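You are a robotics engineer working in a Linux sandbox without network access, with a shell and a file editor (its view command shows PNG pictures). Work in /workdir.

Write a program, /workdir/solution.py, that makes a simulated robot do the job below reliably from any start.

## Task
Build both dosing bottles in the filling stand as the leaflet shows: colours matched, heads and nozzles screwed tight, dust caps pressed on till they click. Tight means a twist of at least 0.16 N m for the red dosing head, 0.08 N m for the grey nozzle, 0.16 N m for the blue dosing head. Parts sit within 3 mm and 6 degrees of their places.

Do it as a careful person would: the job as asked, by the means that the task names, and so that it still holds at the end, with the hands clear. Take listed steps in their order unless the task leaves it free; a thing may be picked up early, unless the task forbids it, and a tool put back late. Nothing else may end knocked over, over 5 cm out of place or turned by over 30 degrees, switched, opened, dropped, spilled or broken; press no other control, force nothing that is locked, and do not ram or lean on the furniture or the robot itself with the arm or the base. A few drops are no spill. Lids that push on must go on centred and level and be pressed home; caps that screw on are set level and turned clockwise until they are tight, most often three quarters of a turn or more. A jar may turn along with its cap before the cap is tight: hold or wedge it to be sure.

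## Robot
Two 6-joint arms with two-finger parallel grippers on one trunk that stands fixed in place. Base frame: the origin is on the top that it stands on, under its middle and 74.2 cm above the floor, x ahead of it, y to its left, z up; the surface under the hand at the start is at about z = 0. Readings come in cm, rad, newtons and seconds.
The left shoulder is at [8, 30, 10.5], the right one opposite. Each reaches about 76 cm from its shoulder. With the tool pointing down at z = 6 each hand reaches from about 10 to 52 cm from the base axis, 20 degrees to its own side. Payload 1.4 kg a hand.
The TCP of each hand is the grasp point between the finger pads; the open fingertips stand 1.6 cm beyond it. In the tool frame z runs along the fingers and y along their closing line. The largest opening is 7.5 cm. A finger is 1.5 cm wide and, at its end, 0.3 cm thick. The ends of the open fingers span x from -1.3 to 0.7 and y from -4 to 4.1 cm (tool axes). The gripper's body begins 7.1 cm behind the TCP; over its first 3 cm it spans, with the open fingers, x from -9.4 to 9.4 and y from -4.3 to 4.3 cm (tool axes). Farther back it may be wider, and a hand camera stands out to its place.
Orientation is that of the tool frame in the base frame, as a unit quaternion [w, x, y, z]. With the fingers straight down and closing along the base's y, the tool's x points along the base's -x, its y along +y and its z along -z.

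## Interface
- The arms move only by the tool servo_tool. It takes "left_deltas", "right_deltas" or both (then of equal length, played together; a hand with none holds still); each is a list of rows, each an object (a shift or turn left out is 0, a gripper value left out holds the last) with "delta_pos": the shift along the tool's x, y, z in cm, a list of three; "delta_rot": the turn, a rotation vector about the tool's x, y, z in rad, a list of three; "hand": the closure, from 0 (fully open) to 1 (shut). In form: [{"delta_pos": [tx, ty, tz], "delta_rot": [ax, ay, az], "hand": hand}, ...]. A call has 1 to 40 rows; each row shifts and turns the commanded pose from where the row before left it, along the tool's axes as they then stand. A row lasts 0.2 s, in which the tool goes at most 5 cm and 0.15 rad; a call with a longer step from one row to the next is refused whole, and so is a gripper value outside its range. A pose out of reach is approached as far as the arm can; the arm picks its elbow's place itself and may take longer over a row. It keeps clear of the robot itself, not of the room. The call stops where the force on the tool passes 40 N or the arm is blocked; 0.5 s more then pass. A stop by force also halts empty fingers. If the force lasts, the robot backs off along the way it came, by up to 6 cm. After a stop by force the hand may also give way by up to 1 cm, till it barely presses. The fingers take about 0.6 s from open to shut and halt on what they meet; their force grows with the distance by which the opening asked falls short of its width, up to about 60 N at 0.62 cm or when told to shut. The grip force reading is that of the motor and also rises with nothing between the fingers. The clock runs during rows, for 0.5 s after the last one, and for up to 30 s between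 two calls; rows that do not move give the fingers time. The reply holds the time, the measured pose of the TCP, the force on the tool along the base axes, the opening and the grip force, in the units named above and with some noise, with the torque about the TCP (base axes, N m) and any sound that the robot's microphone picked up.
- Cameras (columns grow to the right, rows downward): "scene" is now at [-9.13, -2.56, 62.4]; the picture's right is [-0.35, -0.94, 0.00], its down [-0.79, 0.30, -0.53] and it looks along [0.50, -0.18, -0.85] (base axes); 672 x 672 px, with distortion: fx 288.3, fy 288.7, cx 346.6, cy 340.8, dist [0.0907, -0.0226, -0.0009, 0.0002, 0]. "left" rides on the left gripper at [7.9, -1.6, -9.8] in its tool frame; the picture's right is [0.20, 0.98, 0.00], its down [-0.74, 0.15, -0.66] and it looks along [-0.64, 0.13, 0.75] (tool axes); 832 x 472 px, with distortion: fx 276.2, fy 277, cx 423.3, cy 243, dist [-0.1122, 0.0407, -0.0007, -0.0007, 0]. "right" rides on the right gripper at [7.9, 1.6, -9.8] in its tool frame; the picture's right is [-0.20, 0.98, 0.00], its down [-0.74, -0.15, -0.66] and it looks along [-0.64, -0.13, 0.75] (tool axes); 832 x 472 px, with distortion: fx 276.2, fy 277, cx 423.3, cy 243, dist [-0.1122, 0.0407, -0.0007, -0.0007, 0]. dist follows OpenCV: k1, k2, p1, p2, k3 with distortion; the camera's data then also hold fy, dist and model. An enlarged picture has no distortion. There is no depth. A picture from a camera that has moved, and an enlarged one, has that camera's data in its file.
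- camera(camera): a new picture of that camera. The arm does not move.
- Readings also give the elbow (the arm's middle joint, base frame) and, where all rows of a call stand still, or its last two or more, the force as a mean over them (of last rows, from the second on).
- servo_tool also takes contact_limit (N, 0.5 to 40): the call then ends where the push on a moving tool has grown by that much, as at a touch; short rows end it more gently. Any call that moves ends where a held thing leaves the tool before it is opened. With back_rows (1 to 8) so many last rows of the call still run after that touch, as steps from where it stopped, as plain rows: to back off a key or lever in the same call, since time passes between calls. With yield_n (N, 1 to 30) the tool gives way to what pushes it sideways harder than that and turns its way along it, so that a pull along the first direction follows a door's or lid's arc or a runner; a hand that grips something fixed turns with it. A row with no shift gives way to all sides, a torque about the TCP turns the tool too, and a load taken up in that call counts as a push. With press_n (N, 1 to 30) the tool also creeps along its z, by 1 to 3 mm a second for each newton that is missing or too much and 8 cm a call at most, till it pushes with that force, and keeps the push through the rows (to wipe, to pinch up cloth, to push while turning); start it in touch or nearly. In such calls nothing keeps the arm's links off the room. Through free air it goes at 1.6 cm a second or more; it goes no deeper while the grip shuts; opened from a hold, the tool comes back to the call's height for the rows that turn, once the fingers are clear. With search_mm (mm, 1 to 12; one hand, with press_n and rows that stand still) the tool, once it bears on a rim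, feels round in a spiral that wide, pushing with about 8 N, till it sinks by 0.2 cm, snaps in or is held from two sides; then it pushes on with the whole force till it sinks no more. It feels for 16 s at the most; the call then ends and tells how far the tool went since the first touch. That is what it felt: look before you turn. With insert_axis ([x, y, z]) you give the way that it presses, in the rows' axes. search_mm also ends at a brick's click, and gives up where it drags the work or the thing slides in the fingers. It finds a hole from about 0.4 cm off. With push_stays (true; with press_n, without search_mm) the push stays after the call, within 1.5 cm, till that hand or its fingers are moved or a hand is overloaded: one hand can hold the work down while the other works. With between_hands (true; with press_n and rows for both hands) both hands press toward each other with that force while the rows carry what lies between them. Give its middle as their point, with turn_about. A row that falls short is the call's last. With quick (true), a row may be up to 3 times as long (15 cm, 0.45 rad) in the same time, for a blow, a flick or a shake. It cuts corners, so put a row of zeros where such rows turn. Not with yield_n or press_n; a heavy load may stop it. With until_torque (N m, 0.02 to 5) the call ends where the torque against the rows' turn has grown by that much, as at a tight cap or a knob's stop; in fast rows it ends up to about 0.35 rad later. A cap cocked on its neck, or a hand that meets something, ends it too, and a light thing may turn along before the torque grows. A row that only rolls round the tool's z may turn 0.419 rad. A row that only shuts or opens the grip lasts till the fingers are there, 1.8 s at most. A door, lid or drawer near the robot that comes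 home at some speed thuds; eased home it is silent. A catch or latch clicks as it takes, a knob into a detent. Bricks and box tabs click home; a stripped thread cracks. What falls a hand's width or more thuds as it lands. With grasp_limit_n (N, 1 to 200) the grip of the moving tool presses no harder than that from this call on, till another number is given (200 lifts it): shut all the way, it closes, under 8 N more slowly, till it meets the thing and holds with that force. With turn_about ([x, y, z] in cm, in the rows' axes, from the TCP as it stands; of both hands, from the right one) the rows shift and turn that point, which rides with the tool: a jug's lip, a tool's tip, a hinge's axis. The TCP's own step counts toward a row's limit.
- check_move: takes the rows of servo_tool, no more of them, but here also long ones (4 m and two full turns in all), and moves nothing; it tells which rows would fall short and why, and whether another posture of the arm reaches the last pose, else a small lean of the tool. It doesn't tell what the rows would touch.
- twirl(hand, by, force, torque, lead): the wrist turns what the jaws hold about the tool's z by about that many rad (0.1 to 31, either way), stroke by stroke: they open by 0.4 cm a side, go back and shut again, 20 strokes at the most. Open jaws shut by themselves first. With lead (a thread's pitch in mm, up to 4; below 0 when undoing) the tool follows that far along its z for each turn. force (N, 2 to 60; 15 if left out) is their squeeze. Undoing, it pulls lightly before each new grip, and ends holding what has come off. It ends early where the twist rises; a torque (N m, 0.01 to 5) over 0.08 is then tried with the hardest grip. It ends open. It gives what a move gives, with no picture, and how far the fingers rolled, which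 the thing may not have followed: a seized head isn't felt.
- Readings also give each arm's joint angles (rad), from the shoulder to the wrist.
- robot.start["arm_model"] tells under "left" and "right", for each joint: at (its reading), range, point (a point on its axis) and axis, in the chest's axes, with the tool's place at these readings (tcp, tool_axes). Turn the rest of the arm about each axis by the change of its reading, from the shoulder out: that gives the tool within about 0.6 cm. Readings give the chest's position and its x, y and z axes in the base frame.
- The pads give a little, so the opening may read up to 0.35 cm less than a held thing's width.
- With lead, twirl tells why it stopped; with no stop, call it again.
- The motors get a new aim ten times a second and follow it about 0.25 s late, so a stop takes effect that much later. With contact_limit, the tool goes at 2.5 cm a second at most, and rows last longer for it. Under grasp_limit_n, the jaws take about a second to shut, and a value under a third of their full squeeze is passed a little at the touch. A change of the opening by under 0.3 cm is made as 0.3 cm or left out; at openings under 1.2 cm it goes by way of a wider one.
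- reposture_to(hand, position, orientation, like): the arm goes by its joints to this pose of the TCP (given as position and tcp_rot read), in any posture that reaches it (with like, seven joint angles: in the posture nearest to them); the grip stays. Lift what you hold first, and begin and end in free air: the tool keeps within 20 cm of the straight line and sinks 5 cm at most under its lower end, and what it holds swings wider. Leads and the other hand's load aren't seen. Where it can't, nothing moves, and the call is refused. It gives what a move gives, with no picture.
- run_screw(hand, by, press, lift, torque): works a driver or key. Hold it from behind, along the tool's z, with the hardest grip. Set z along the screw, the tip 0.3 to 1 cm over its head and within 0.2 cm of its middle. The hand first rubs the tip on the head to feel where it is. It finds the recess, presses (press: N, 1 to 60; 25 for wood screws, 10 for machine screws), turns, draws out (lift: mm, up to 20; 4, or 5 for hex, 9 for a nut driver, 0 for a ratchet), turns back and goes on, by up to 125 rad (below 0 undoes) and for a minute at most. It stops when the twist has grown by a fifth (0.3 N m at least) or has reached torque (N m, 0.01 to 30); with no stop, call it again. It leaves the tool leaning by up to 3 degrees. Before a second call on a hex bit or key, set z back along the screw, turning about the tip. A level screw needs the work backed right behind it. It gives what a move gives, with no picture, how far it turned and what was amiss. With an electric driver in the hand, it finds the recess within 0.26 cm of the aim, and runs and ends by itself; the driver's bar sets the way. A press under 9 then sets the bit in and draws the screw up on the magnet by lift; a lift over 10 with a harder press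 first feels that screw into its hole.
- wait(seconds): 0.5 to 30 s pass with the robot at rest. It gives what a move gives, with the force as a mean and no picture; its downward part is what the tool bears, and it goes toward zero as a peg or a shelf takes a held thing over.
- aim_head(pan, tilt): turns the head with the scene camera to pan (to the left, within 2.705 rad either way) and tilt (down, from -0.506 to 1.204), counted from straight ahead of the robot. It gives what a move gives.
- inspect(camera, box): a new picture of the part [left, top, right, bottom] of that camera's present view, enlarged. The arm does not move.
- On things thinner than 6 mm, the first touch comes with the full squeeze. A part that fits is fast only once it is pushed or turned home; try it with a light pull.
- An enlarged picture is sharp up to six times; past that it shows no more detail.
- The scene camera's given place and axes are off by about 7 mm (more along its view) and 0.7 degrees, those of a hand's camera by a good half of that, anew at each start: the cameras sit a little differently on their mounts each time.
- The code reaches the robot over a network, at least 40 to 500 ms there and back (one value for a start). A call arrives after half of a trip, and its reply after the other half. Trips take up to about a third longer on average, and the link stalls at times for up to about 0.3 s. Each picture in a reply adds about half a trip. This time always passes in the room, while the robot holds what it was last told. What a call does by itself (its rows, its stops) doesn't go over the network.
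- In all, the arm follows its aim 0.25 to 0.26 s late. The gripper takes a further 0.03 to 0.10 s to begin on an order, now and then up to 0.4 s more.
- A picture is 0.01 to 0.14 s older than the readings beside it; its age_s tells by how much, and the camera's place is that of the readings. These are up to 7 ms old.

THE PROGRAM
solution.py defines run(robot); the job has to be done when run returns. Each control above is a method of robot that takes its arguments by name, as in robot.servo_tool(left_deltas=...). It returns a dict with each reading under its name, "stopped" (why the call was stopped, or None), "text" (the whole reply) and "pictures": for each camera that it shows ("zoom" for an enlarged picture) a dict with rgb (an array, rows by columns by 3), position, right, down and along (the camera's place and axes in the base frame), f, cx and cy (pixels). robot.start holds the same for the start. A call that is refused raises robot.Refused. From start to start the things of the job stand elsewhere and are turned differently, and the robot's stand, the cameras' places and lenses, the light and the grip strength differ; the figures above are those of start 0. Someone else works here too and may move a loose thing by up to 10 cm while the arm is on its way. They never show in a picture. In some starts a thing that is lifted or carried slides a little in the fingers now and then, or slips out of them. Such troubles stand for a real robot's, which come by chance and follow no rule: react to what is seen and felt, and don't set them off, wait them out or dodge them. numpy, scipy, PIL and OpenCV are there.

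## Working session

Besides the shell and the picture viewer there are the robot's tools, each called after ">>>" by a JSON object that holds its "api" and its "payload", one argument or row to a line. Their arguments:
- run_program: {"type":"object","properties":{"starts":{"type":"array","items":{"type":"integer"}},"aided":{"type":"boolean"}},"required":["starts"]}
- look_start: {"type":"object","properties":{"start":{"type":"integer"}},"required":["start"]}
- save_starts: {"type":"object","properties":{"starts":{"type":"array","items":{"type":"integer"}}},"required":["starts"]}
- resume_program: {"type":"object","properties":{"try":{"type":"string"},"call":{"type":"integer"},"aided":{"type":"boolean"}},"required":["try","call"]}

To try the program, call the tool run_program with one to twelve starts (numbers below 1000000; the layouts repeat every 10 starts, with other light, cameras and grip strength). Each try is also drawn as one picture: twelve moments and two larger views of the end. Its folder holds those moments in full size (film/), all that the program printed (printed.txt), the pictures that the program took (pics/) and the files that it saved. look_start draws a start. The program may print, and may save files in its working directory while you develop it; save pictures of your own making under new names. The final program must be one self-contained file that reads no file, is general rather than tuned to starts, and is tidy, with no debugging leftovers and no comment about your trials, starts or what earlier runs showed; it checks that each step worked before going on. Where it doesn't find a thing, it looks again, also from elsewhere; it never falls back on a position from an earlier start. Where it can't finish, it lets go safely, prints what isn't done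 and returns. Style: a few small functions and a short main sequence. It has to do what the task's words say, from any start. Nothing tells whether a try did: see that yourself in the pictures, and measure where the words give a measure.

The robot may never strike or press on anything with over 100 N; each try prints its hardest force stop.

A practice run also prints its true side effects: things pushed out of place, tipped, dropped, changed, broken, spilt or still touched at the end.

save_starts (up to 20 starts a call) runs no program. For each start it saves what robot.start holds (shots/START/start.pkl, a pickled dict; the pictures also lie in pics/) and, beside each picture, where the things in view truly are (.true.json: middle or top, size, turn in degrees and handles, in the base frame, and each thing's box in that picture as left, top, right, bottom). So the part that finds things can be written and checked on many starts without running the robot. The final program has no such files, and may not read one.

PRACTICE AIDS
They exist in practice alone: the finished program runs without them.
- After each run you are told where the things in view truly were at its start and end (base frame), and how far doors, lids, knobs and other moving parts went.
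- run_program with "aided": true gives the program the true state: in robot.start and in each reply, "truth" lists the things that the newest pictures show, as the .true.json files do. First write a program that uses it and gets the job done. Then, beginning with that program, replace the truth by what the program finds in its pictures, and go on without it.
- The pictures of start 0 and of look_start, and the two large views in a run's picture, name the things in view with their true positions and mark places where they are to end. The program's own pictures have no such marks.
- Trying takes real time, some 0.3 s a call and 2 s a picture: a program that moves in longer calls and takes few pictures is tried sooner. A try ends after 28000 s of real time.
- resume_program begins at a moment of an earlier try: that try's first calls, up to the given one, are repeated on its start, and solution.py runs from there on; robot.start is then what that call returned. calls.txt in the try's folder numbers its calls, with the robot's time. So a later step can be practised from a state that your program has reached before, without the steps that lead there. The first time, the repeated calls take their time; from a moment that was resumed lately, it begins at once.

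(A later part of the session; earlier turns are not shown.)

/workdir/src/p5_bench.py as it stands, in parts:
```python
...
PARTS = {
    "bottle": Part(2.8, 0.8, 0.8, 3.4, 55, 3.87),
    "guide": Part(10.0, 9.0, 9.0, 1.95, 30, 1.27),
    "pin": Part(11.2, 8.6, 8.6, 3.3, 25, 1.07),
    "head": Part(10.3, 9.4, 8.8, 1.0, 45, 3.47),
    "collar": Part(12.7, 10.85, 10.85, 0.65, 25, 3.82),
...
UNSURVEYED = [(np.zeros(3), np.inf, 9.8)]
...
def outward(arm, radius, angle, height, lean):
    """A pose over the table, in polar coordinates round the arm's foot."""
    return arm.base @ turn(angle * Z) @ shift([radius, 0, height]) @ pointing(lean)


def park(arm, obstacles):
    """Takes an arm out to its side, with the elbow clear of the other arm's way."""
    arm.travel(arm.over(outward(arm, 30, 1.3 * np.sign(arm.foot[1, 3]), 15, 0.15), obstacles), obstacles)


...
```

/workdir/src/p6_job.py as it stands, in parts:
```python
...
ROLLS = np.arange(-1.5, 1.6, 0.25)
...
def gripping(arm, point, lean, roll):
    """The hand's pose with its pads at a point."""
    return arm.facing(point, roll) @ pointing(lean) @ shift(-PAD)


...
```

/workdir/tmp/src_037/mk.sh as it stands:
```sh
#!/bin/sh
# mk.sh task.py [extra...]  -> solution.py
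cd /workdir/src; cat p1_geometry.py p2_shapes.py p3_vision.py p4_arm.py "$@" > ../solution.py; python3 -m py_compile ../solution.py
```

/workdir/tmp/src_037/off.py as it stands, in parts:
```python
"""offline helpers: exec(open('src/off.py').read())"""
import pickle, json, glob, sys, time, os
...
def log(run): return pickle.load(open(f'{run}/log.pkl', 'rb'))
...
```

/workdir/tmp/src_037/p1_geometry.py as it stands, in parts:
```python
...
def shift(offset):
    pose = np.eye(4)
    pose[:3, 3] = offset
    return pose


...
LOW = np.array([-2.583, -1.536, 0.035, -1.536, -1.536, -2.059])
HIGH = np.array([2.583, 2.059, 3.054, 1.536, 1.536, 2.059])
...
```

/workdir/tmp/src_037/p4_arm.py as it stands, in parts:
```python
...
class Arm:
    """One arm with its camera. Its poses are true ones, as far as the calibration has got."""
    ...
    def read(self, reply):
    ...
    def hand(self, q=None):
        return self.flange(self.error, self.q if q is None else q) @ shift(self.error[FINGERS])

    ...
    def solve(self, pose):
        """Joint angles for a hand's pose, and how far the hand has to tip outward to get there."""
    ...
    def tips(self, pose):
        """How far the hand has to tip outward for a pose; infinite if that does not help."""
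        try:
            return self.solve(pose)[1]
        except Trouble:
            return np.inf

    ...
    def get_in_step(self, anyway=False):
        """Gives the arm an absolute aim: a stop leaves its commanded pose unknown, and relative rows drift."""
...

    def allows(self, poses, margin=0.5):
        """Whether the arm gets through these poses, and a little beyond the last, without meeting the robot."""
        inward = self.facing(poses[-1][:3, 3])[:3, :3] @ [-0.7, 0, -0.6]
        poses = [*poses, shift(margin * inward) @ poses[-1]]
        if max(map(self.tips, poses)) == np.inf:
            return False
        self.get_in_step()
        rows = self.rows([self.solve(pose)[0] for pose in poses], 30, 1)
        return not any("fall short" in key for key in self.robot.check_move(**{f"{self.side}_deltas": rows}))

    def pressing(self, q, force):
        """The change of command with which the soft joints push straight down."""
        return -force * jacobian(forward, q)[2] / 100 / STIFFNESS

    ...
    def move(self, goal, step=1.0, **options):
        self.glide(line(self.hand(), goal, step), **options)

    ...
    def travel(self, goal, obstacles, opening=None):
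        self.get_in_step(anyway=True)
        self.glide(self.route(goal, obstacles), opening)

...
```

>>> {"api": "run_program", "payload": {
  "starts": [130,131,132,133,134,135,136,137,138,139,140,141],
  "aided": false
}}

```text
start 130: the program ran to its end; ended at 1252 s after 771 calls; force stops 0; side effects: none; picture: runs/038_start130/film.png
truly, at the start (base frame, cm): filling stand middle [23.2, -17.7, 1.4], turned -76.0 degrees; iron oxide bottle middle [17.3, 16.9, 5.0], turned -91.0 degrees; pin guide middle [10.5, 4.9, 1.5], turned -91.0 degrees; dosing pin middle [17.4, 10.9, 3.0], turned -91.0 degrees; hanger collar middle [10.7, 16.9, 0.8], turned -91.0 degrees; cobalt oxide bottle middle [23.9, -55.3, 5.0], turned -88.0 degrees; pin guide middle [16.9, -43.6, 1.5], turned -88.0 degrees; dosing pin middle [23.9, -49.4, 3.0], turned -88.0 degrees; hanger collar middle [17.3, -55.6, 0.8], turned -88.0 degrees; red dosing head middle [17.1, -1.1, 3.1], turned 89.0 degrees; grey nozzle middle [10.5, -1.1, 1.7], turned 89.0 degrees; red dust cap middle [10.6, 10.9, 2.5], turned 89.0 degrees; blue dosing head middle [23.3, -37.4, 3.1], turned 92.0 degrees; grey nozzle middle [16.7, -37.6, 1.7], turned 92.0 degrees; blue dust cap middle [17.1, -49.6, 2.5], turned 92.0 degrees; towel middle [32.5, 38.2, 1.7], its own corners [[28.6, 30.9, 0.1], [24.9, 40.5, 0.1], [29.6, 52.8, 0.1], [45.9, 35.1, 0.1]], 34% lying open
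truly, at the end (base frame, cm): filling stand middle [23.2, -17.7, 1.4], turned -76.0 degrees; iron oxide bottle middle [22.0, -12.2, 5.4], turned 104.0 degrees; hanger collar middle [10.7, 16.9, 0.8], turned -91.0 degrees; cobalt oxide bottle middle [24.6, -23.2, 5.4], turned 44.0 degrees; hanger collar middle [17.3, -55.6, 0.8], turned -88.0 degrees; red dosing head middle [22.0, -12.2, 11.5], turned -69.0 degrees; grey nozzle middle [10.4, -1.1, 1.7], turned 89.0 degrees; red dust cap middle [10.6, 10.9, 2.5], turned 89.0 degrees; blue dosing head middle [24.6, -23.2, 11.5], turned -154.0 degrees; grey nozzle middle [16.7, -37.6, 1.7], turned 92.0 degrees; blue dust cap middle [17.1, -49.6, 2.5], turned 92.0 degrees; beige head tray middle [20.4, -46.4, 1.0], turned -88.0 degrees; towel middle [32.5, 38.2, 1.7], its own corners [[28.6, 30.9, 0.1], [24.9, 40.5, 0.1], [29.6, 52.8, 0.1], [45.9, 35.1, 0.1]], 34% lying open; blue lab t-shirt middle [23.5, -97.1, 3.9], its own corners (two of the hem, then the upper outer ends) [[37.1, -101.5, 0.0], [23.5, -98.9, -0.1], [32.1, -89.4, 0.1], [30.5, -105.0, -0.1]], the middle of its top edge [9.5, -96.2, 0.7], 13% lying open
red bottle: the right arm stopped short (out of reach)
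red bottle: the right arm stopped short (out of reach)
red bottle: the right arm stopped short (out of reach)
red bottle: the right arm stopped short (out of reach)
red bottle: the right arm stopped short (out of reach)
red bottle: the right arm stopped short (out of reach)
Stopped: the collar could not be put on. Not done: collar (red), collar (blue), nozzle (red), nozzle (blue), cap (red), cap (blue)

start 131: the program ran to its end; ended at 1759 s after 1098 calls; force stops 0; side effects: none; picture: runs/038_start131/film.png
truly, at the start (base frame, cm): filling stand middle [17.4, 1.5, 1.4], turned -111.0 degrees; iron oxide bottle middle [23.7, 38.0, 5.0], turned -87.0 degrees; pin guide middle [17.8, 25.6, 1.5], turned -87.0 degrees; dosing pin middle [24.3, 32.0, 3.0], turned -87.0 degrees; hanger collar middle [17.1, 37.6, 0.8], turned -87.0 degrees; cobalt oxide bottle middle [22.3, -34.3, 5.0], turned -90.0 degrees; pin guide middle [15.7, -22.2, 1.5], turned -90.0 degrees; dosing pin middle [22.5, -28.3, 3.0], turned -90.0 degrees; red dosing head middle [24.7, 20.0, 3.1], turned 93.0 degrees; grey nozzle middle [18.2, 19.7, 1.7], turned 93.0 degrees; red dust cap middle [17.5, 31.6, 2.5], turned 93.0 degrees; blue dosing head middle [22.4, -16.3, 3.1], turned 90.0 degrees; grey nozzle middle [15.8, -16.2, 1.7], turned 90.0 degrees; blue dust cap middle [15.7, -28.2, 2.5], turned 90.0 degrees; grey head tray middle [21.0, 28.8, 1.0], turned -87.0 degrees; beige head tray middle [19.1, -25.2, 1.0], turned -90.0 degrees
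truly, at the end (base frame, cm): filling stand middle [17.4, 1.5, 1.4], turned -111.0 degrees; iron oxide bottle middle [19.4, 6.8, 5.4], turned -125.0 degrees; hanger collar middle [19.5, 6.7, 11.2], turned 18.0 degrees; cobalt oxide bottle middle [15.5, -3.7, 5.4], turned 123.0 degrees; hanger collar middle [15.5, -3.8, 11.2], turned -77.0 degrees; red dosing head middle [19.4, 6.8, 11.5], turned 107.0 degrees; red dust cap middle [19.4, 6.8, 13.8], turned -4.0 degrees; blue dosing head middle [15.5, -3.7, 11.5], turned -129.0 degrees; grey nozzle middle [15.5, -3.7, 14.3], turned 6.0 degrees; blue dust cap middle [15.5, -3.7, 13.8], turned 180.0 degrees; towel middle [32.5, 58.2, 1.7], its own corners [[28.6, 50.9, 0.1], [24.9, 60.5, 0.1], [29.6, 72.8, 0.1], [45.9, 55.1, 0.1]], 34% lying open; blue lab t-shirt middle [23.5, -77.1, 3.9], its own corners (two of the hem, then the upper outer ends) [[37.1, -81.5, 0.0], [23.5, -78.9, -0.1], [32.1, -69.4, 0.1], [30.5, -85.0, -0.1]], the middle of its top edge [9.5, -76.2, 0.7], 13% lying open; grey head tray middle [21.0, 28.8, 1.0], turned -87.0 degrees; beige head tray middle [19.1, -25.3, 1.0], turned -90.0 degrees

start 132: the program ran to its end; ended at 1861 s after 972 calls; force stops 0; side effects: none; picture: runs/038_start132/film.png
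truly, at the start (base frame, cm): filling stand middle [23.7, -39.5, 1.4], turned -78.0 degrees; iron oxide bottle middle [21.8, -2.6, 5.0], turned -85.0 degrees; pin guide middle [16.3, -15.1, 1.5], turned -85.0 degrees; dosing pin middle [22.5, -8.5, 3.0], turned -85.0 degrees; hanger collar middle [15.2, -3.2, 0.8], turned -85.0 degrees; cobalt oxide bottle middle [18.9, -76.1, 5.0], turned -93.0 degrees; pin guide middle [12.9, -63.8, 1.5], turned -93.0 degrees; dosing pin middle [19.4, -70.2, 3.0], turned -93.0 degrees; hanger collar middle [12.3, -75.8, 0.8], turned -93.0 degrees; red dosing head middle [23.4, -20.5, 3.1], turned 95.0 degrees; grey nozzle middle [16.8, -21.1, 1.7], turned 95.0 degrees; red dust cap middle [15.8, -9.1, 2.5], turned 95.0 degrees; blue dosing head middle [19.8, -58.2, 3.1], turned 87.0 degrees; grey nozzle middle [13.2, -57.8, 1.7], turned 87.0 degrees; blue dust cap middle [12.6, -69.8, 2.5], turned 87.0 degrees; towel middle [32.5, 18.2, 1.7], its own corners [[28.6, 10.9, 0.1], [24.9, 20.5, 0.1], [29.6, 32.8, 0.1], [45.9, 15.1, 0.1]], 34% lying open
truly, at the end (base frame, cm): filling stand middle [23.7, -39.5, 1.4], turned -78.0 degrees; iron oxide bottle middle [22.5, -34.0, 5.4], turned -67.0 degrees; hanger collar middle [22.5, -34.0, 11.2], turned 74.0 degrees; cobalt oxide bottle middle [25.0, -45.0, 5.4], turned -23.0 degrees; hanger collar middle [25.0, -45.0, 11.2], turned 157.0 degrees; red dosing head middle [22.5, -34.0, 11.5], turned 160.0 degrees; red dust cap middle [22.5, -34.0, 13.8], turned 18.0 degrees; blue dosing head middle [25.0, -45.0, 11.5], turned 146.0 degrees; blue dust cap middle [25.0, -45.0, 13.8], turned 129.0 degrees; beige head tray middle [16.1, -67.0, 1.0], turned -93.0 degrees; dosing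 bottle leaflet middle [47.5, -32.4, 13.3], turned -93.0 degrees

start 133: the program ran to its end; ended at 1768 s after 925 calls; force stops 0; side effects: none; picture: runs/038_start133/film.png
truly, at the start (base frame, cm): filling stand middle [21.6, -38.4, 1.4], turned -122.0 degrees; iron oxide bottle middle [21.0, -2.6, 5.0], turned -84.0 degrees; pin guide middle [15.6, -15.2, 1.5], turned -84.0 degrees; dosing pin middle [21.8, -8.6, 3.0], turned -84.0 degrees; hanger collar middle [14.5, -3.3, 0.8], turned -84.0 degrees; cobalt oxide bottle middle [19.0, -75.0, 5.0], turned -103.0 degrees; pin guide middle [15.2, -61.8, 1.5], turned -103.0 degrees; dosing pin middle [20.5, -69.2, 3.0], turned -103.0 degrees; hanger collar middle [12.6, -73.5, 0.8], turned -103.0 degrees; red dosing head middle [22.8, -20.6, 3.1], turned 96.0 degrees; grey nozzle middle [16.2, -21.2, 1.7], turned 96.0 degrees; red dust cap middle [15.0, -9.3, 2.5], turned 96.0 degrees; blue dosing head middle [23.0, -57.4, 3.1], turned 77.0 degrees; grey nozzle middle [16.5, -55.9, 1.7], turned 77.0 degrees; blue dust cap middle [13.9, -67.7, 2.5], turned 77.0 degrees; dosing bottle leaflet middle [44.6, -28.7, 13.3], turned -90.0 degrees
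truly, at the end (base frame, cm): filling stand middle [21.6, -38.4, 1.4], turned -122.0 degrees; iron oxide bottle middle [24.7, -33.8, 5.4], turned -111.0 degrees; hanger collar middle [24.6, -33.8, 11.2], turned 18.0 degrees; cobalt oxide bottle middle [18.7, -43.2, 5.4], turned -70.0 degrees; hanger collar middle [18.6, -43.2, 11.2], turned 124.0 degrees; red dosing head middle [24.7, -33.8, 11.5], turned 101.0 degrees; red dust cap middle [24.7, -33.8, 13.8], turned 20.0 degrees; blue dosing head middle [18.7, -43.2, 11.5], turned 123.0 degrees; blue dust cap middle [18.7, -43.2, 13.8], turned 110.0 degrees; beige head tray middle [17.8, -65.5, 1.0], turned -103.0 degrees; dosing bottle leaflet middle [44.6, -28.7, 13.3], turned -90.0 degrees

start 134: the program ran to its end; ended at 1614 s after 961 calls; force stops 0; side effects: none; picture: runs/038_start134/film.png
truly, at the start (base frame, cm): filling stand middle [19.5, -36.3, 1.4], turned -101.0 degrees; iron oxide bottle middle [20.8, -1.9, 5.0], turned -89.0 degrees; pin guide middle [14.5, -14.0, 1.5], turned -89.0 degrees; dosing pin middle [21.2, -7.9, 3.0], turned -89.0 degrees; hanger collar middle [14.2, -2.0, 0.8], turned -89.0 degrees; cobalt oxide bottle middle [18.2, -74.8, 5.0], turned -97.0 degrees; pin guide middle [13.1, -62.1, 1.5], turned -97.0 degrees; dosing pin middle [19.1, -68.9, 3.0], turned -97.0 degrees; hanger collar middle [11.6, -74.0, 0.8], turned -97.0 degrees; red dosing head middle [21.3, -19.9, 3.1], turned 91.0 degrees; grey nozzle middle [14.7, -20.0, 1.7], turned 91.0 degrees; red dust cap middle [14.4, -8.0, 2.5], turned 91.0 degrees; blue dosing head middle [20.4, -57.0, 3.1], turned 83.0 degrees; grey nozzle middle [13.8, -56.1, 1.7], turned 83.0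 degrees; blue dust cap middle [12.4, -68.0, 2.5], turned 83.0 degrees; towel middle [32.5, 18.2, 1.7], its own corners [[28.6, 10.9, 0.1], [24.9, 20.5, 0.1], [29.6, 32.8, 0.1], [45.9, 15.1, 0.1]], 34% lying open
truly, at the end (base frame, cm): filling stand middle [19.5, -36.3, 1.4], turned -101.0 degrees; iron oxide bottle middle [20.5, -30.9, 5.4], turned 113.0 degrees; hanger collar middle [20.6, -30.9, 11.2], turned 26.0 degrees; cobalt oxide bottle middle [18.4, -41.8, 5.4], turned 54.0 degrees; hanger collar middle [18.4, -41.8, 11.2], turned 156.0 degrees; red dosing head middle [20.5, -30.9, 11.5], turned 3.0 degrees; red dust cap middle [20.5, -30.9, 13.8], turned 12.0 degrees; blue dosing head middle [18.4, -41.8, 11.5], turned -173.0 degrees; blue dust cap middle [18.4, -41.8, 13.8], turned 118.0 degrees; beige head tray middle [16.1, -65.5, 1.0], turned -97.0 degrees; dosing bottle leaflet middle [45.0, -40.3, 13.3], turned -97.0 degrees

start 135: the program ran to its end; ended at 1671 s after 968 calls; force stops 0; side effects: none; picture: runs/038_start135/film.png
truly, at the start (base frame, cm): filling stand middle [23.9, -30.3, 1.4], turned -94.0 degrees; iron oxide bottle middle [17.3, 8.0, 5.0], turned -87.0 degrees; pin guide middle [11.3, -4.3, 1.5], turned -87.0 degrees; dosing pin middle [17.8, 2.0, 3.0], turned -87.0 degrees; hanger collar middle [10.7, 7.7, 0.8], turned -87.0 degrees; cobalt oxide bottle middle [21.8, -65.8, 5.0], turned -97.0 degrees; pin guide middle [16.6, -53.2, 1.5], turned -97.0 degrees; dosing pin middle [22.7, -59.9, 3.0], turned -97.0 degrees; hanger collar middle [15.3, -65.1, 0.8], turned -97.0 degrees; red dosing head middle [18.2, -10.0, 3.1], turned 93.0 degrees; grey nozzle middle [11.6, -10.3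, 1.7], turned 93.0 degrees; red dust cap middle [11.0, 1.7, 2.5], turned 93.0 degrees; blue dosing head middle [23.9, -48.0, 3.1], turned 83.0 degrees; grey nozzle middle [17.3, -47.2, 1.7], turned 83.0 degrees; blue dust cap middle [16.0, -59.1, 2.5], turned 83.0 degrees; towel middle [32.5, 28.2, 1.7], its own corners [[28.6, 20.9, 0.1], [24.9, 30.5, 0.1], [29.6, 42.8, 0.1], [45.9, 25.1, 0.1]], 34% lying open
truly, at the end (base frame, cm): filling stand middle [23.9, -30.3, 1.4], turned -94.0 degrees; iron oxide bottle middle [24.2, -24.8, 5.4], turned -68.0 degrees; hanger collar middle [24.3, -24.8, 11.2], turned -180.0 degrees; cobalt oxide bottle middle [23.6, -35.9, 5.4], turned 92.0 degrees; hanger collar middle [23.6, -36.0, 11.2], turned -133.0 degrees; red dosing head middle [24.2, -24.8, 11.5], turned 126.0 degrees; red dust cap middle [24.2, -24.8, 13.8], turned 27.0 degrees; blue dosing head middle [23.6, -35.9, 11.5], turned -109.0 degrees; blue dust cap middle [23.6, -35.9, 13.8], turned 136.0 degrees; beige head tray middle [19.6, -56.5, 1.0], turned -97.0 degrees; towel middle [32.5, 28.2, 1.7], its own corners [[28.6, 20.9, 0.1], [24.9, 30.5, 0.1], [29.6, 42.8, 0.1], [45.9, 25.1, 0.1]], 34% lying open; dosing bottle leaflet middle [47.6, -36.0, 13.3], turned -91.0 degrees

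start 136: the program ran to its end; ended at 1552 s after 911 calls; force stops 0; side effects: none; picture: runs/038_start136/film.png
truly, at the start (base frame, cm): filling stand middle [23.3, -28.9, 1.4], turned -91.0 degrees; iron oxide bottle middle [23.7, 5.9, 5.0], turned -98.0 degrees; pin guide middle [15.5, -5.1, 1.5], turned -98.0 degrees; dosing pin middle [23.1, -0.1, 3.0], turned -98.0 degrees; hanger collar middle [17.2, 6.8, 0.8], turned -98.0 degrees; cobalt oxide bottle middle [21.1, -63.5, 5.0], turned -88.0 degrees; pin guide middle [14.0, -51.8, 1.5], turned -88.0 degrees; dosing pin middle [21.0, -57.5, 3.0], turned -88.0 degrees; hanger collar middle [14.5, -63.8, 0.8], turned -88.0 degrees; red dosing head middle [21.2, -11.9, 3.1], turned 82.0 degrees; grey nozzle middle [14.6, -11.0, 1.7], turned 82.0 degrees; red dust cap middle [16.4, 0.9, 2.5], turned 82.0 degrees; blue dosing head middle [20.4, -45.5, 3.1], turned 92.0 degrees; grey nozzle middle [13.8, -45.8, 1.7], turned 92.0 degrees; blue dust cap middle [14.2, -57.8, 2.5], turned 92.0 degrees; towel middle [32.5, 28.2, 1.7], its own corners [[28.6, 20.9, 0.1], [24.9, 30.5, 0.1], [29.6, 42.8, 0.1], [45.9, 25.1, 0.1]], 34% lying open
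truly, at the end (base frame, cm): filling stand middle [23.3, -28.9, 1.4], turned -92.0 degrees; iron oxide bottle middle [23.5, -23.4, 5.4], turned 164.0 degrees; hanger collar middle [23.5, -23.3, 11.2], turned 102.0 degrees; cobalt oxide bottle middle [23.2, -34.6, 5.4], turned 52.0 degrees; hanger collar middle [23.2, -34.6, 11.2], turned 176.0 degrees; red dosing head middle [23.5, -23.4, 11.5], turned -3.0 degrees; red dust cap middle [23.5, -23.4, 13.8], turned 35.0 degrees; blue dosing head middle [23.2, -34.6, 11.5], turned -133.0 degrees; blue dust cap middle [23.2, -34.6, 13.8], turned 151.0 degrees; beige head tray middle [17.5, -54.7, 1.0], turned -88.0 degrees; towel middle [32.5, 28.2, 1.7], its own corners [[28.6, 20.9, 0.1], [24.9, 30.5, 0.1], [29.6, 42.8, 0.1], [45.9, 25.1, 0.1]], 34% lying open

start 137: the program ran to its end; ended at 1490 s after 939 calls; force stops 0; side effects: none; picture: runs/038_start137/film.png
truly, at the start (base frame, cm): filling stand middle [22.5, -39.4, 1.4], turned -88.0 degrees; iron oxide bottle middle [23.1, -1.9, 5.0], turned -87.0 degrees; pin guide middle [17.1, -14.2, 1.5], turned -87.0 degrees; dosing pin middle [23.6, -7.9, 3.0], turned -87.0 degrees; hanger collar middle [16.5, -2.2, 0.8], turned -87.0 degrees; cobalt oxide bottle middle [24.3, -73.6, 5.0], turned -88.0 degrees; pin guide middle [17.2, -61.9, 1.5], turned -88.0 degrees; dosing pin middle [24.3, -67.6, 3.0], turned -88.0 degrees; hanger collar middle [17.7, -73.9, 0.8], turned -88.0 degrees; red dosing head middle [24.0, -19.9, 3.1], turned 93.0 degrees; grey nozzle middle [17.4, -20.2, 1.7], turned 93.0 degrees; red dust cap middle [16.8, -8.2, 2.5], turned 93.0 degrees; blue dosing head middle [23.6, -55.7, 3.1], turned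 92.0 degrees; grey nozzle middle [17.0, -55.9, 1.7], turned 92.0 degrees; blue dust cap middle [17.5, -67.9, 2.5], turned 92.0 degrees; dosing bottle leaflet middle [50.3, -33.5, 13.3], turned -88.0 degrees
truly, at the end (base frame, cm): filling stand middle [22.5, -39.4, 1.4], turned -89.0 degrees; iron oxide bottle middle [22.3, -33.7, 5.4], turned -114.0 degrees; hanger collar middle [22.3, -33.6, 11.2], turned 74.0 degrees; cobalt oxide bottle middle [22.7, -45.0, 5.4], turned -129.0 degrees; hanger collar middle [22.7, -45.0, 11.2], turned 147.0 degrees; red dosing head middle [22.3, -33.7, 11.5], turned 110.0 degrees; red dust cap middle [22.3, -33.7, 13.8], turned 18.0 degrees; blue dosing head middle [22.7, -45.0, 11.5], turned 25.0 degrees; blue dust cap middle [22.7, -45.0, 13.8], turned 124.0 degrees; beige head tray middle [20.7, -64.8, 1.0], turned -88.0 degrees; dosing bottle leaflet middle [50.3, -33.5, 13.3], turned -88.0 degrees

start 138: the program ran to its end; ended at 1934 s after 968 calls; force stops 0; side effects: none; picture: runs/038_start138/film.png
truly, at the start (base frame, cm): filling stand middle [20.1, -37.6, 1.4], turned -85.0 degrees; iron oxide bottle middle [20.0, -1.3, 5.0], turned -84.0 degrees; pin guide middle [14.6, -13.9, 1.5], turned -84.0 degrees; dosing pin middle [20.8, -7.2, 3.0], turned -84.0 degrees; hanger collar middle [13.4, -1.9, 0.8], turned -84.0 degrees; cobalt oxide bottle middle [16.6, -72.2, 5.0], turned -90.0 degrees; pin guide middle [9.9, -60.3, 1.5], turned -90.0 degrees; dosing pin middle [16.7, -66.2, 3.0], turned -90.0 degrees; hanger collar middle [10.0, -72.3, 0.8], turned -90.0 degrees; red dosing head middle [21.8, -19.2, 3.1], turned 96.0 degrees; grey nozzle middle [15.2, -19.8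, 1.7], turned 96.0 degrees; red dust cap middle [14.0, -7.9, 2.5], turned 96.0 degrees; blue dosing head middle [16.4, -54.2, 3.1], turned 90.0 degrees; grey nozzle middle [9.8, -54.3, 1.7], turned 90.0 degrees; blue dust cap middle [9.9, -66.3, 2.5], turned 90.0 degrees; dosing bottle leaflet middle [46.6, -31.8, 13.3], turned -100.0 degrees
truly, at the end (base frame, cm): filling stand middle [20.1, -37.6, 1.4], turned -85.0 degrees; iron oxide bottle middle [19.7, -32.0, 5.4], turned -66.0 degrees; hanger collar middle [19.7, -32.0, 11.2], turned 75.0 degrees; cobalt oxide bottle middle [20.6, -43.2, 5.4], turned -40.0 degrees; hanger collar middle [20.6, -43.1, 11.2], turned -121.0 degrees; red dosing head middle [19.7, -32.0, 11.5], turned 158.0 degrees; red dust cap middle [19.7, -32.0, 13.8], turned 17.0 degrees; blue dosing head middle [20.6, -43.2, 11.5], turned 131.0 degrees; blue dust cap middle [20.6, -43.2, 13.8], turned 132.0 degrees; beige head tray middle [13.3, -63.3, 1.0], turned -90.0 degrees; dosing bottle leaflet middle [46.6, -31.8, 13.3], turned -100.0 degrees

start 139: the program ran to its end; ended at 1417 s after 927 calls; force stops 0; side effects: none; picture: runs/038_start139/film.png
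truly, at the start (base frame, cm): filling stand middle [24.2, -36.5, 1.4], turned -115.0 degrees; iron oxide bottle middle [21.0, -1.9, 5.0], turned -88.0 degrees; pin guide middle [14.7, -14.0, 1.5], turned -88.0 degrees; dosing pin middle [21.4, -7.9, 3.0], turned -88.0 degrees; hanger collar middle [14.4, -2.0, 0.8], turned -88.0 degrees; cobalt oxide bottle middle [18.6, -74.9, 5.0], turned -102.0 degrees; pin guide middle [14.6, -61.8, 1.5], turned -102.0 degrees; dosing pin middle [20.0, -69.0, 3.0], turned -102.0 degrees; hanger collar middle [12.2, -73.5, 0.8], turned -102.0 degrees; red dosing head middle [21.5, -19.8, 3.1], turned 92.0 degrees; grey nozzle middle [14.9, -20.0, 1.7], turned 92.0 degrees; red dust cap middle [14.6, -8.0, 2.5], turned 92.0 degrees; blue dosing head middle [22.3, -57.2, 3.1], turned 78.0 degrees; grey nozzle middle [15.8, -55.9, 1.7], turned 78.0 degrees; blue dust cap middle [13.4, -67.7, 2.5], turned 78.0 degrees; dosing bottle leaflet middle [46.4, -32.1, 13.3], turned -93.0 degrees
truly, at the end (base frame, cm): filling stand middle [24.1, -36.5, 1.4], turned -115.0 degrees; iron oxide bottle middle [26.5, -31.5, 5.4], turned -59.0 degrees; hanger collar middle [26.5, -31.5, 11.2], turned 109.0 degrees; cobalt oxide bottle middle [21.7, -41.6, 5.4], turned 31.0 degrees; hanger collar middle [21.7, -41.7, 11.2], turned 179.0 degrees; red dosing head middle [26.5, -31.5, 11.5], turned 164.0 degrees; red dust cap middle [26.5, -31.5, 13.8], turned 13.0 degrees; blue dosing head middle [21.7, -41.6, 11.5], turned -164.0 degrees; blue dust cap middle [21.7, -41.6, 13.8], turned 121.0 degrees; beige head tray middle [17.3, -65.4, 1.0], turned -102.0 degrees; dosing bottle leaflet middle [46.4, -32.1, 13.3], turned -93.0 degrees

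start 140: the program ran to its end; ended at 1219 s after 816 calls; force stops 0; side effects: none; picture: runs/038_start140/film.png
truly, at the start (base frame, cm): filling stand middle [23.2, -17.7, 1.4], turned -76.0 degrees; iron oxide bottle middle [17.3, 16.9, 5.0], turned -91.0 degrees; pin guide middle [10.5, 4.9, 1.5], turned -91.0 degrees; dosing pin middle [17.4, 10.9, 3.0], turned -91.0 degrees; hanger collar middle [10.7, 16.9, 0.8], turned -91.0 degrees; cobalt oxide bottle middle [23.9, -55.3, 5.0], turned -88.0 degrees; pin guide middle [16.9, -43.6, 1.5], turned -88.0 degrees; dosing pin middle [23.9, -49.4, 3.0], turned -88.0 degrees; hanger collar middle [17.3, -55.6, 0.8], turned -88.0 degrees; red dosing head middle [17.1, -1.1, 3.1], turned 89.0 degrees; grey nozzle middle [10.5, -1.1, 1.7], turned 89.0 degrees; red dust cap middle [10.6, 10.9, 2.5], turned 89.0 degrees; blue dosing head middle [23.3, -37.4, 3.1], turned 92.0 degrees; grey nozzle middle [16.7, -37.6, 1.7], turned 92.0 degrees; blue dust cap middle [17.1, -49.6, 2.5], turned 92.0 degrees; towel middle [32.5, 38.2, 1.7], its own corners [[28.6, 30.9, 0.1], [24.9, 40.5, 0.1], [29.6, 52.8, 0.1], [45.9, 35.1, 0.1]], 34% lying open
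truly, at the end (base frame, cm): filling stand middle [23.2, -17.7, 1.4], turned -76.0 degrees; iron oxide bottle middle [22.0, -12.2, 5.4], turned -150.0 degrees; hanger collar middle [10.7, 16.9, 0.8], turned -91.0 degrees; cobalt oxide bottle middle [24.5, -23.2, 5.4], turned -145.0 degrees; hanger collar middle [17.3, -55.5, 0.8], turned -88.0 degrees; red dosing head middle [22.0, -12.2, 11.5], turned 37.0 degrees; grey nozzle middle [10.4, -1.1, 1.7], turned 89.0 degrees; red dust cap middle [10.6, 10.9, 2.5], turned 89.0 degrees; blue dosing head middle [24.5, -23.2, 11.5], turned 17.0 degrees; grey nozzle middle [16.7, -37.6, 1.7], turned 92.0 degrees; blue dust cap middle [17.1, -49.5, 2.5], turned 92.0 degrees; beige head tray middle [20.4, -46.4, 1.0], turned -88.0 degrees; towel middle [32.5, 38.2, 1.7], its own corners [[28.6, 30.9, 0.1], [24.9, 40.5, 0.1], [29.6, 52.8, 0.1], [45.9, 35.1, 0.1]], 34% lying open; blue lab t-shirt middle [23.5, -97.1, 3.9], its own corners (two of the hem, then the upper outer ends) [[37.1, -101.5, 0.0], [23.5, -98.9, -0.1], [32.1, -89.4, 0.1], [30.5, -105.0, -0.1]], the middle of its top edge [9.5, -96.2, 0.7], 13% lying open
red bottle: the right arm stopped short (out of reach)
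red bottle: the right arm stopped short (out of reach)
red bottle: the right arm stopped short (out of reach)
red bottle: the right arm stopped short (out of reach)
red bottle: the right arm stopped short (out of reach)
red bottle: the right arm stopped short (out of reach)
Stopped: the collar could not be put on. Not done: collar (red), collar (blue), nozzle (red), nozzle (blue), cap (red), cap (blue)

start 141: the program ran to its end; ended at 1812 s after 1121 calls; force stops 0; side effects: none; picture: runs/038_start141/film.png
truly, at the start (base frame, cm): filling stand middle [17.4, 1.5, 1.4], turned -111.0 degrees; iron oxide bottle middle [23.7, 38.0, 5.0], turned -87.0 degrees; pin guide middle [17.8, 25.6, 1.5], turned -87.0 degrees; dosing pin middle [24.3, 32.0, 3.0], turned -87.0 degrees; hanger collar middle [17.1, 37.6, 0.8], turned -87.0 degrees; cobalt oxide bottle middle [22.3, -34.3, 5.0], turned -90.0 degrees; pin guide middle [15.7, -22.2, 1.5], turned -90.0 degrees; dosing pin middle [22.5, -28.3, 3.0], turned -90.0 degrees; red dosing head middle [24.7, 20.0, 3.1], turned 93.0 degrees; grey nozzle middle [18.2, 19.7, 1.7], turned 93.0 degrees; red dust cap middle [17.5, 31.6, 2.5], turned 93.0 degrees; blue dosing head middle [22.4, -16.3, 3.1], turned 90.0 degrees; grey nozzle middle [15.8, -16.2, 1.7], turned 90.0 degrees; blue dust cap middle [15.7, -28.2, 2.5], turned 90.0 degrees; grey head tray middle [21.0, 28.8, 1.0], turned -87.0 degrees; beige head tray middle [19.1, -25.2, 1.0], turned -90.0 degrees
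truly, at the end (base frame, cm): filling stand middle [17.4, 1.5, 1.4], turned -111.0 degrees; iron oxide bottle middle [19.4, 6.7, 5.4], turned -140.0 degrees; hanger collar middle [19.5, 6.7, 11.2], turned 4.0 degrees; cobalt oxide bottle middle [15.4, -3.7, 5.4], turned 162.0 degrees; hanger collar middle [15.4, -3.7, 11.2], turned -39.0 degrees; red dosing head middle [19.4, 6.7, 11.5], turned 93.0 degrees; red dust cap middle [19.4, 6.7, 13.8], turned -4.0 degrees; blue dosing head middle [15.4, -3.7, 11.5], turned -91.0 degrees; grey nozzle middle [15.4, -3.7, 14.3], turned 45.0 degrees; blue dust cap middle [15.4, -3.7, 13.8], turned -179.0 degrees; towel middle [32.5, 58.2, 1.7], its own corners [[28.6, 50.9, 0.1], [24.9, 60.5, 0.1], [29.6, 72.8, 0.1], [45.9, 55.1, 0.1]], 34% lying open; blue lab t-shirt middle [23.5, -77.1, 3.9], its own corners (two of the hem, then the upper outer ends) [[37.1, -81.5, 0.0], [23.5, -78.9, -0.1], [32.1, -69.4, 0.1], [30.5, -85.0, -0.1]], the middle of its top edge [9.5, -76.2, 0.7], 13% lying open; grey head tray middle [21.0, 28.8, 1.0], turned -87.0 degrees; beige head tray middle [19.1, -25.3, 1.0], turned -90.0 degrees
```

```bash
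cd /workdir; for s in 130 140; do grep -A22 ">> put_on red collar" runs/038_start$s/log.txt | cut -c1-220; grep -m2 -A1 ">> park" runs/038_start$s/log.txt; done; grep -c "!!" runs/038_start1*/log.txt; grep "!!" runs/038_start13[1-9]/log.txt runs/038_start141/log.txt | grep -v "heard snap" | cut -c1-200; grep -A4 ">> mount red collar" runs/037_start1[12]0/log.txt | cut -c1-200
```

```text
 531  933.8 >> put_on red collar
 531  933.8 >> pick red collar
 547  933.8    choose_grip [0.32 0.75]
 550  951.7    glide  miss [-0.31  0.01 -0.06] tcp [10.49 18.01  7.9 ] F [0.5 3.1 0.8] Mz -0.05 open 6.22
 552  951.7 fit collar 0.80 [-0.08 -0.05  0.03] [0.3 0.1] | fingers 0.90 cam [-0.016 -0.072  0.048  0.001 -0.     0.   ]
 552  951.7    sight None [10.44 18.27  0.43] tcp [10.5  18.01  7.81] F [0.5 3.1 0.8] Mz -0.05 open 6.22 | 
 552  951.7 >> check_neighbours red
 553  954.3    glide  miss [-0.07 -0.09 -0.13] tcp [10.64 17.85  6.68] F [0.8 3.1 0. ] Mz 0.05 open 6.22
   !! call 554 right hand out of reach, approached as far as the arm can row 6 (row 6: the arm would meet the robot's body; short by 0.3 cm and 0.017 rad)
 554  956.3 !! TROUBLE in glide the right arm stopped short (out of reach)
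 554  956.3 !! TROUBLE in pick the right arm stopped short (out of reach)
 554  956.3 >> free_hand collar
 558  962.5    glide  miss [-0.06 -0.16 -0.05] tcp [10.6  17.64  7.52] F [ 0.  -0.3 -1.2] Mz 0.02 open 6.22
 561  968.8    glide  miss [ 0.02 -0.05 -0.02] tcp [13.15  8.47 14.82] F [0.2 2.3 1.3] Mz 0.03 open 7.50
 562  970.3    glide  miss [ 0.02  0.01 -0.08] tcp [13.15  8.53 13.26] F [0.4 3.1 0.5] Mz 0.02 open 7.50
 566  977.1    glide  miss [-0.1  -0.16 -0.13] tcp [14.34  9.01 14.7 ] F [0.9 2.8 0.3] Mz -0.03 open 7.50
 567  978.6    glide  miss [ 0.04 -0.02 -0.05] tcp [14.48  9.16 13.29] F [-0.3  3.3  1.9] Mz 0.00 open 7.50
 571  987.3    glide  miss [-0.11 -0.18  0.02] tcp [11.94  9.33 14.85] F [-0.4 -2.9 -1.7] Mz 0.04 open 7.50
 572  988.9    glide  miss [-0.18 -0.03 -0.01] tcp [11.86  9.47 13.33] F [-1.1  2.   1.5] Mz 0.00 open 7.50
 573  988.9    survey holder [17.2 12.2] cap [10.4 12.1] collar [10.5 17.9] nozzle [10.6  0.2]
 573  988.9 >> pick red collar
 588  988.9    choose_grip [0.32 0.5 ]
 590 1001.4    glide  miss [-0.06 -0.11 -0.1 ] tcp [10.61 17.45  7.86] F [0.4 3.6 0.7] Mz -0.05 open 6.24
   2    2.7 >> park
   4    8.3    glide  miss [ 0.14 -0.05  0.1 ] tcp [ 14.16 -58.96  15.1 ] F [ 1.  -2.1  0.9] Mz 0.04 open 7.50
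--
   6   11.0 >> park
   8   18.2    glide  miss [-0.15  0.04  0.21] tcp [13.87 58.95 15.21] F [1.5 1.4 1. ] Mz 0.04 open 7.50
 540  908.6 >> put_on red collar
 540  908.6 >> pick red collar
 586  908.6    choose_grip [0.32 0.75]
 589  930.9    glide  miss [-0.2  -0.09 -0.02] tcp [11.15 18.01  7.95] F [-0.3  3.8  0.8] Mz -0.04 open 6.25
 591  930.9 fit collar 0.93 [-0.01 -0.01  0.02] [0.2 0.1] | fingers 0.91 cam [-0.009 -0.048  0.031  0.001  0.     0.   ]
 591  930.9    sight None [11.07 18.31  0.42] tcp [11.16 18.01  7.88] F [-0.3  3.8  0.8] Mz -0.04 open 6.25 | 
 591  930.9 >> check_neighbours red
 592  933.1    glide  miss [ 0.04 -0.13 -0.35] tcp [11.38 17.85  6.53] F [-0.6  2.5  1.7] Mz 0.02 open 6.25
   !! call 593 right hand out of reach, approached as far as the arm can row 7 (row 7: the arm would meet the robot's body; short by 1.4 cm and 0.017 rad)
 593  935.2 !! TROUBLE in glide the right arm stopped short (out of reach)
 593  935.2 !! TROUBLE in pick the right arm stopped short (out of reach)
 593  935.2 >> free_hand collar
 597  941.3    glide  miss [-0.01 -0.06 -0.02] tcp [11.24 17.86  7.55] F [-0.5 -0.7 -2. ] Mz 0.02 open 6.25
 600  947.6    glide  miss [-0.03  0.08 -0.  ] tcp [13.65  8.69 14.83] F [0.  2.4 0. ] Mz 0.04 open 7.45
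 601  949.1    glide  miss [-0.09  0.01  0.  ] tcp [13.59  8.62 13.34] F [-0.7  2.6  1.7] Mz 0.00 open 7.45
 605  955.3    glide  miss [-0.04 -0.13 -0.09] tcp [14.96  9.12 14.75] F [0.3 2.5 1.2] Mz -0.03 open 7.45
 606  956.8    glide  miss [ 0.04 -0.01 -0.08] tcp [15.04  9.24 13.26] F [0.1 2.6 1.2] Mz -0.03 open 7.45
 610  965.1    glide  miss [ 0.03 -0.18 -0.02] tcp [12.64  9.42 14.82] F [-0.7 -1.3 -1.6] Mz 0.03 open 7.45
 611  966.6    glide  miss [-0.09  0.03 -0.04] tcp [12.52  9.64 13.29] F [1.1 3.3 1.4] Mz -0.03 open 7.45
 612  966.6    survey holder [17.9 12.2] cap [11.1 12.2] collar [11.1 18.1] nozzle [11.1  0.3]
 612  966.6 >> pick red collar
 628  966.6    choose_grip [0.32 0.75]
 630  978.1    glide  miss [-0.05 -0.06 -0.03] tcp [11.35 17.7   7.93] F [0.9 3.3 0.5] Mz -0.05 open 6.24
   2    2.5 >> park
   4    8.0    glide  miss [ 0.08 -0.03  0.02] tcp [ 14.1  -58.94  15.02] F [-0.6 -2.2  0.5] Mz 0.02 open 7.50
--
   6   10.6 >> park
   8   17.6    glide  miss [-0.11  0.08 -0.01] tcp [13.91 58.99 14.99] F [1.7 1.4 1.3] Mz 0.00 open 7.50
runs/038_start130/log.txt:19
runs/038_start131/log.txt:2
runs/038_start132/log.txt:2
runs/038_start133/log.txt:2
runs/038_start134/log.txt:2
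runs/038_start135/log.txt:2
runs/038_start136/log.txt:2
runs/038_start137/log.txt:2
runs/038_start138/log.txt:2
runs/038_start139/log.txt:2
runs/038_start140/log.txt:19
runs/038_start141/log.txt:2
runs/037_start110/log.txt: 551  829.4 >> mount red collar
runs/037_start110/log.txt- 551  829.4 >> pick red collar
runs/037_start110/log.txt- 611  829.4    choose_grip [0.45 0.75]
runs/037_start110/log.txt- 614  848.3    glide  miss [-0.22 -0.13 -0.03] tcp [11.93 17.53  7.92] F [-0.2  2.9  0.7] Mz -0.02 open 6.23
runs/037_start110/log.txt- 616  848.3 fit collar 0.92 [ 0.11 -0.11  0.02] [0.1 0.1] | fingers 0.94 cam [-0.009 -0.076  0.048  0.001 -0.     0.   ]
--
runs/037_start120/log.txt: 559  805.2 >> mount red collar
runs/037_start120/log.txt- 559  805.2 >> pick red collar
runs/037_start120/log.txt- 618  805.2    choose_grip [0.45 0.75]
runs/037_start120/log.txt- 621  820.2    glide  miss [-0.01 -0.02 -0.06] tcp [12.06 18.84  7.89] F [0.6 3.  0.1] Mz -0.04 open 6.26
runs/037_start120/log.txt- 623  820.2 fit collar 0.90 [ 0.03 -0.06  0.02] [0.1 0. ] | fingers 0.92 cam [-0.01  -0.08   0.049  0.001 -0.     0.   ]
```

View /workdir/runs/038_start130/film.png

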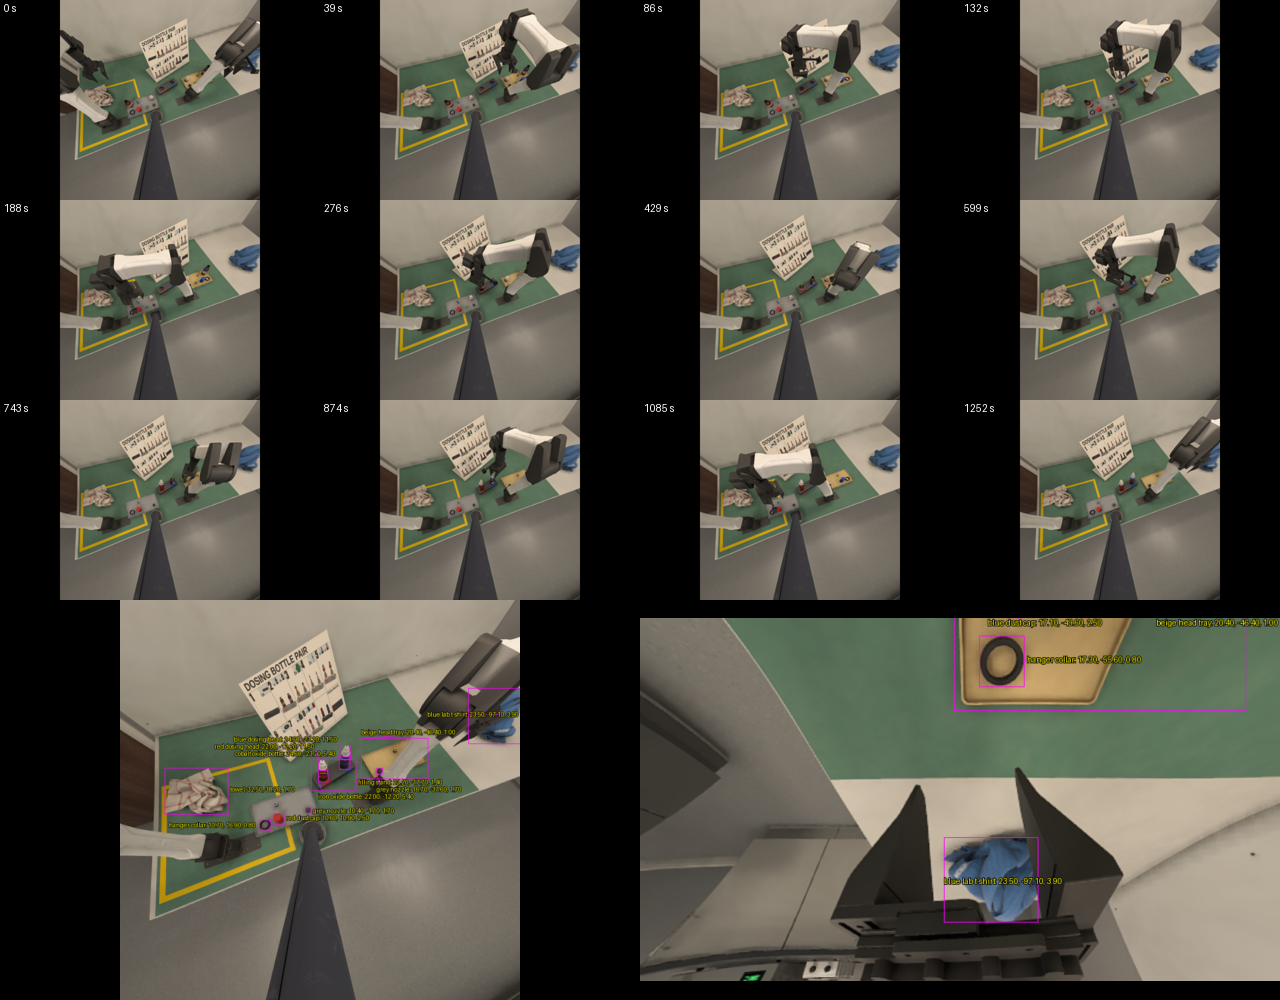

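```bash
cd /workdir && python3 - <<'E'
p='src/p4_arm.py'; s=open(p).read()
a=s.index('    def allows('); b=s.index('    def pressing(')
s=s[:a]+'''    def allows(self, poses, margin=0.5):
        """Whether the arm gets through these poses without meeting the robot, with room for each joint at the end."""
        if max(map(self.tips, poses)) == np.inf:
            return False
        self.get_in_step()
        path = [self.solve(pose)[0] for pose in poses]
        path += list(path[-1] + 0.04 * margin * np.vstack([np.eye(6), -np.eye(6)]))
        rows = self.rows(np.clip(path, LOW + 0.002, HIGH - 0.002), 30, 1)
        return not any("fall short" in key for key in self.robot.check_move(**{f"{self.side}_deltas": rows}))

'''+s[b:]
open(p,'w').write(s)
E
cat > tmp/cases.py <<'E'
exec(open('src/off.py').read())
import re
C=[]
for run in sorted(glob.glob('runs/037_start1*')+glob.glob('runs/038_start1*')):
    L=log(run); txt=open(run+'/log.txt').read().splitlines(); seen=set()
    for i,l in enumerate(txt):
        if '>> pick' in l and 'choose_grip' in txt[i+1]:
            n0,colour,kind=int(txt[i+1].split()[0]),*l.split()[-2:]
            grip=[float(x) for x in txt[i+1].split('[')[1].strip(']').split()]
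            c=[r for r in L if n0<r['n']<n0+9 and 'things' in r]
            if not c or (colour,kind,*grip) in seen: continue
            seen.add((colour,kind,*grip))
            ok=not any('out of reach' in x for x in txt[i:i+14])
            C.append(dict(run=run[5:],colour=colour,kind=kind,grip=grip,ok=ok,side=c[0]['arm']['side'],error=c[0]['arm']['error'].tolist(),place=c[0]['things'][0][1][:3,3].tolist()))
C=[c for c in C if c['run'][-1] in '015' or c['kind'] in('collar','nozzle') and c['run'][-1] in '8']
print(len(C)); open('tmp/cases.txt','w').write('CASES = '+repr([{k:(np.round(v,4).tolist() if isinstance(v,list) else v) for k,v in c.items()} for c in C])+'\n')
E
python3 tmp/cases.py; cat tmp/cases.txt > src/t3.py; cat >> src/t3.py <<'E'
def room(arm, c, lean, roll):
    grasp = gripping(arm, np.array(c['place']) + PARTS[c['kind']].grip * Z, lean, roll)
    if arm.tips(grasp) != 0: return -2
    M = [0, 0.2, 0.4, 0.6, 0.8, 1.0, 1.5, 2]; ok = lambda m: arm.allows([shift(8 * Z) @ grasp, grasp], m)
    if ok(2): return 2
    if not ok(0): return -1
    lo, hi = 0, 7
    while hi - lo > 1:
        mid = (lo + hi) // 2
        if ok(M[mid]): lo = mid
        else: hi = mid
    return M[lo]
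def run(robot):
    arms = {s: Arm(robot, s) for s in ('right', 'left')}
    for arm in arms.values(): arm.move(shift(2 * Z) @ arm.hand()); park(arm, UNSURVEYED)
    out = open('room.txt', 'w', buffering=1)
    for side, arm in arms.items():
        arm.travel(outward(arm, 18, 0.6 * (1 if side == 'right' else -1), 15, 0.18), UNSURVEYED)
        for c in CASES:
            if c['side'] != side: continue
            arm.error = np.array(c['error']); r = room(arm, c, *c['grip'])
            if r < 2: print(c['run'], c['colour'], c['kind'], np.round(c['place'][:2], 1), c['grip'], c['ok'], r, file=out)
            if c['run'] in ('038_start140', '038_start141') and r < 1:
                for lean in (0, 0.18, 0.32, 0.45, 0.6): print('   lean %.2f' % lean, ' '.join('%4.1f' % room(arm, c, lean, roll) for roll in ROLLS), file=out)
        arm.error = 0 * arm.error; park(arm, UNSURVEYED)
E
sh src/mk.sh p5_bench.py p6_job.py t3.py
```

```text
123
```

>>> {"api": "run_program", "payload": {
  "starts": [130],
  "aided": true
}}

```text
start 130: the program ran to its end; ended at 215 s after 599 calls; force stops 0; side effects: none; picture: runs/039_start130/film.png
truly, at the start (base frame, cm): filling stand middle [23.2, -17.7, 1.4], turned -76.0 degrees; iron oxide bottle middle [17.3, 16.9, 5.0], turned -91.0 degrees; pin guide middle [10.5, 4.9, 1.5], turned -91.0 degrees; dosing pin middle [17.4, 10.9, 3.0], turned -91.0 degrees; hanger collar middle [10.7, 16.9, 0.8], turned -91.0 degrees; cobalt oxide bottle middle [23.9, -55.3, 5.0], turned -88.0 degrees; pin guide middle [16.9, -43.6, 1.5], turned -88.0 degrees; dosing pin middle [23.9, -49.4, 3.0], turned -88.0 degrees; hanger collar middle [17.3, -55.6, 0.8], turned -88.0 degrees; red dosing head middle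 [17.1, -1.1, 3.1], turned 89.0 degrees; grey nozzle middle [10.5, -1.1, 1.7], turned 89.0 degrees; red dust cap middle [10.6, 10.9, 2.5], turned 89.0 degrees; blue dosing head middle [23.3, -37.4, 3.1], turned 92.0 degrees; grey nozzle middle [16.7, -37.6, 1.7], turned 92.0 degrees; blue dust cap middle [17.1, -49.6, 2.5], turned 92.0 degrees; towel middle [32.5, 38.2, 1.7], its own corners [[28.6, 30.9, 0.1], [24.9, 40.5, 0.1], [29.6, 52.8, 0.1], [45.9, 35.1, 0.1]], 34% lying open
truly, at the end (base frame, cm): filling stand middle [23.2, -17.7, 1.4], turned -76.0 degrees; iron oxide bottle middle [17.3, 16.9, 5.0], turned -91.0 degrees; pin guide middle [10.5, 4.9, 1.5], turned -91.0 degrees; dosing pin middle [17.4, 10.9, 3.0], turned -91.0 degrees; hanger collar middle [10.7, 16.9, 0.8], turned -91.0 degrees; cobalt oxide bottle middle [23.9, -55.3, 5.0], turned -88.0 degrees; pin guide middle [16.9, -43.6, 1.5], turned -88.0 degrees; dosing pin middle [23.9, -49.4, 3.0], turned -88.0 degrees; hanger collar middle [17.3, -55.6, 0.8], turned -88.0 degrees; red dosing head middle [17.1, -1.1, 3.1], turned 89.0 degrees; grey nozzle middle [10.5, -1.1, 1.7], turned 89.0 degrees; red dust cap middle [10.6, 10.9, 2.5], turned 89.0 degrees; blue dosing head middle [23.3, -37.4, 3.1], turned 92.0 degrees; grey nozzle middle [16.7, -37.6, 1.7], turned 92.0 degrees; blue dust cap middle [17.1, -49.6, 2.5], turned 92.0 degrees; beige head tray middle [20.4, -46.5, 1.0], turned -88.0 degrees
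```

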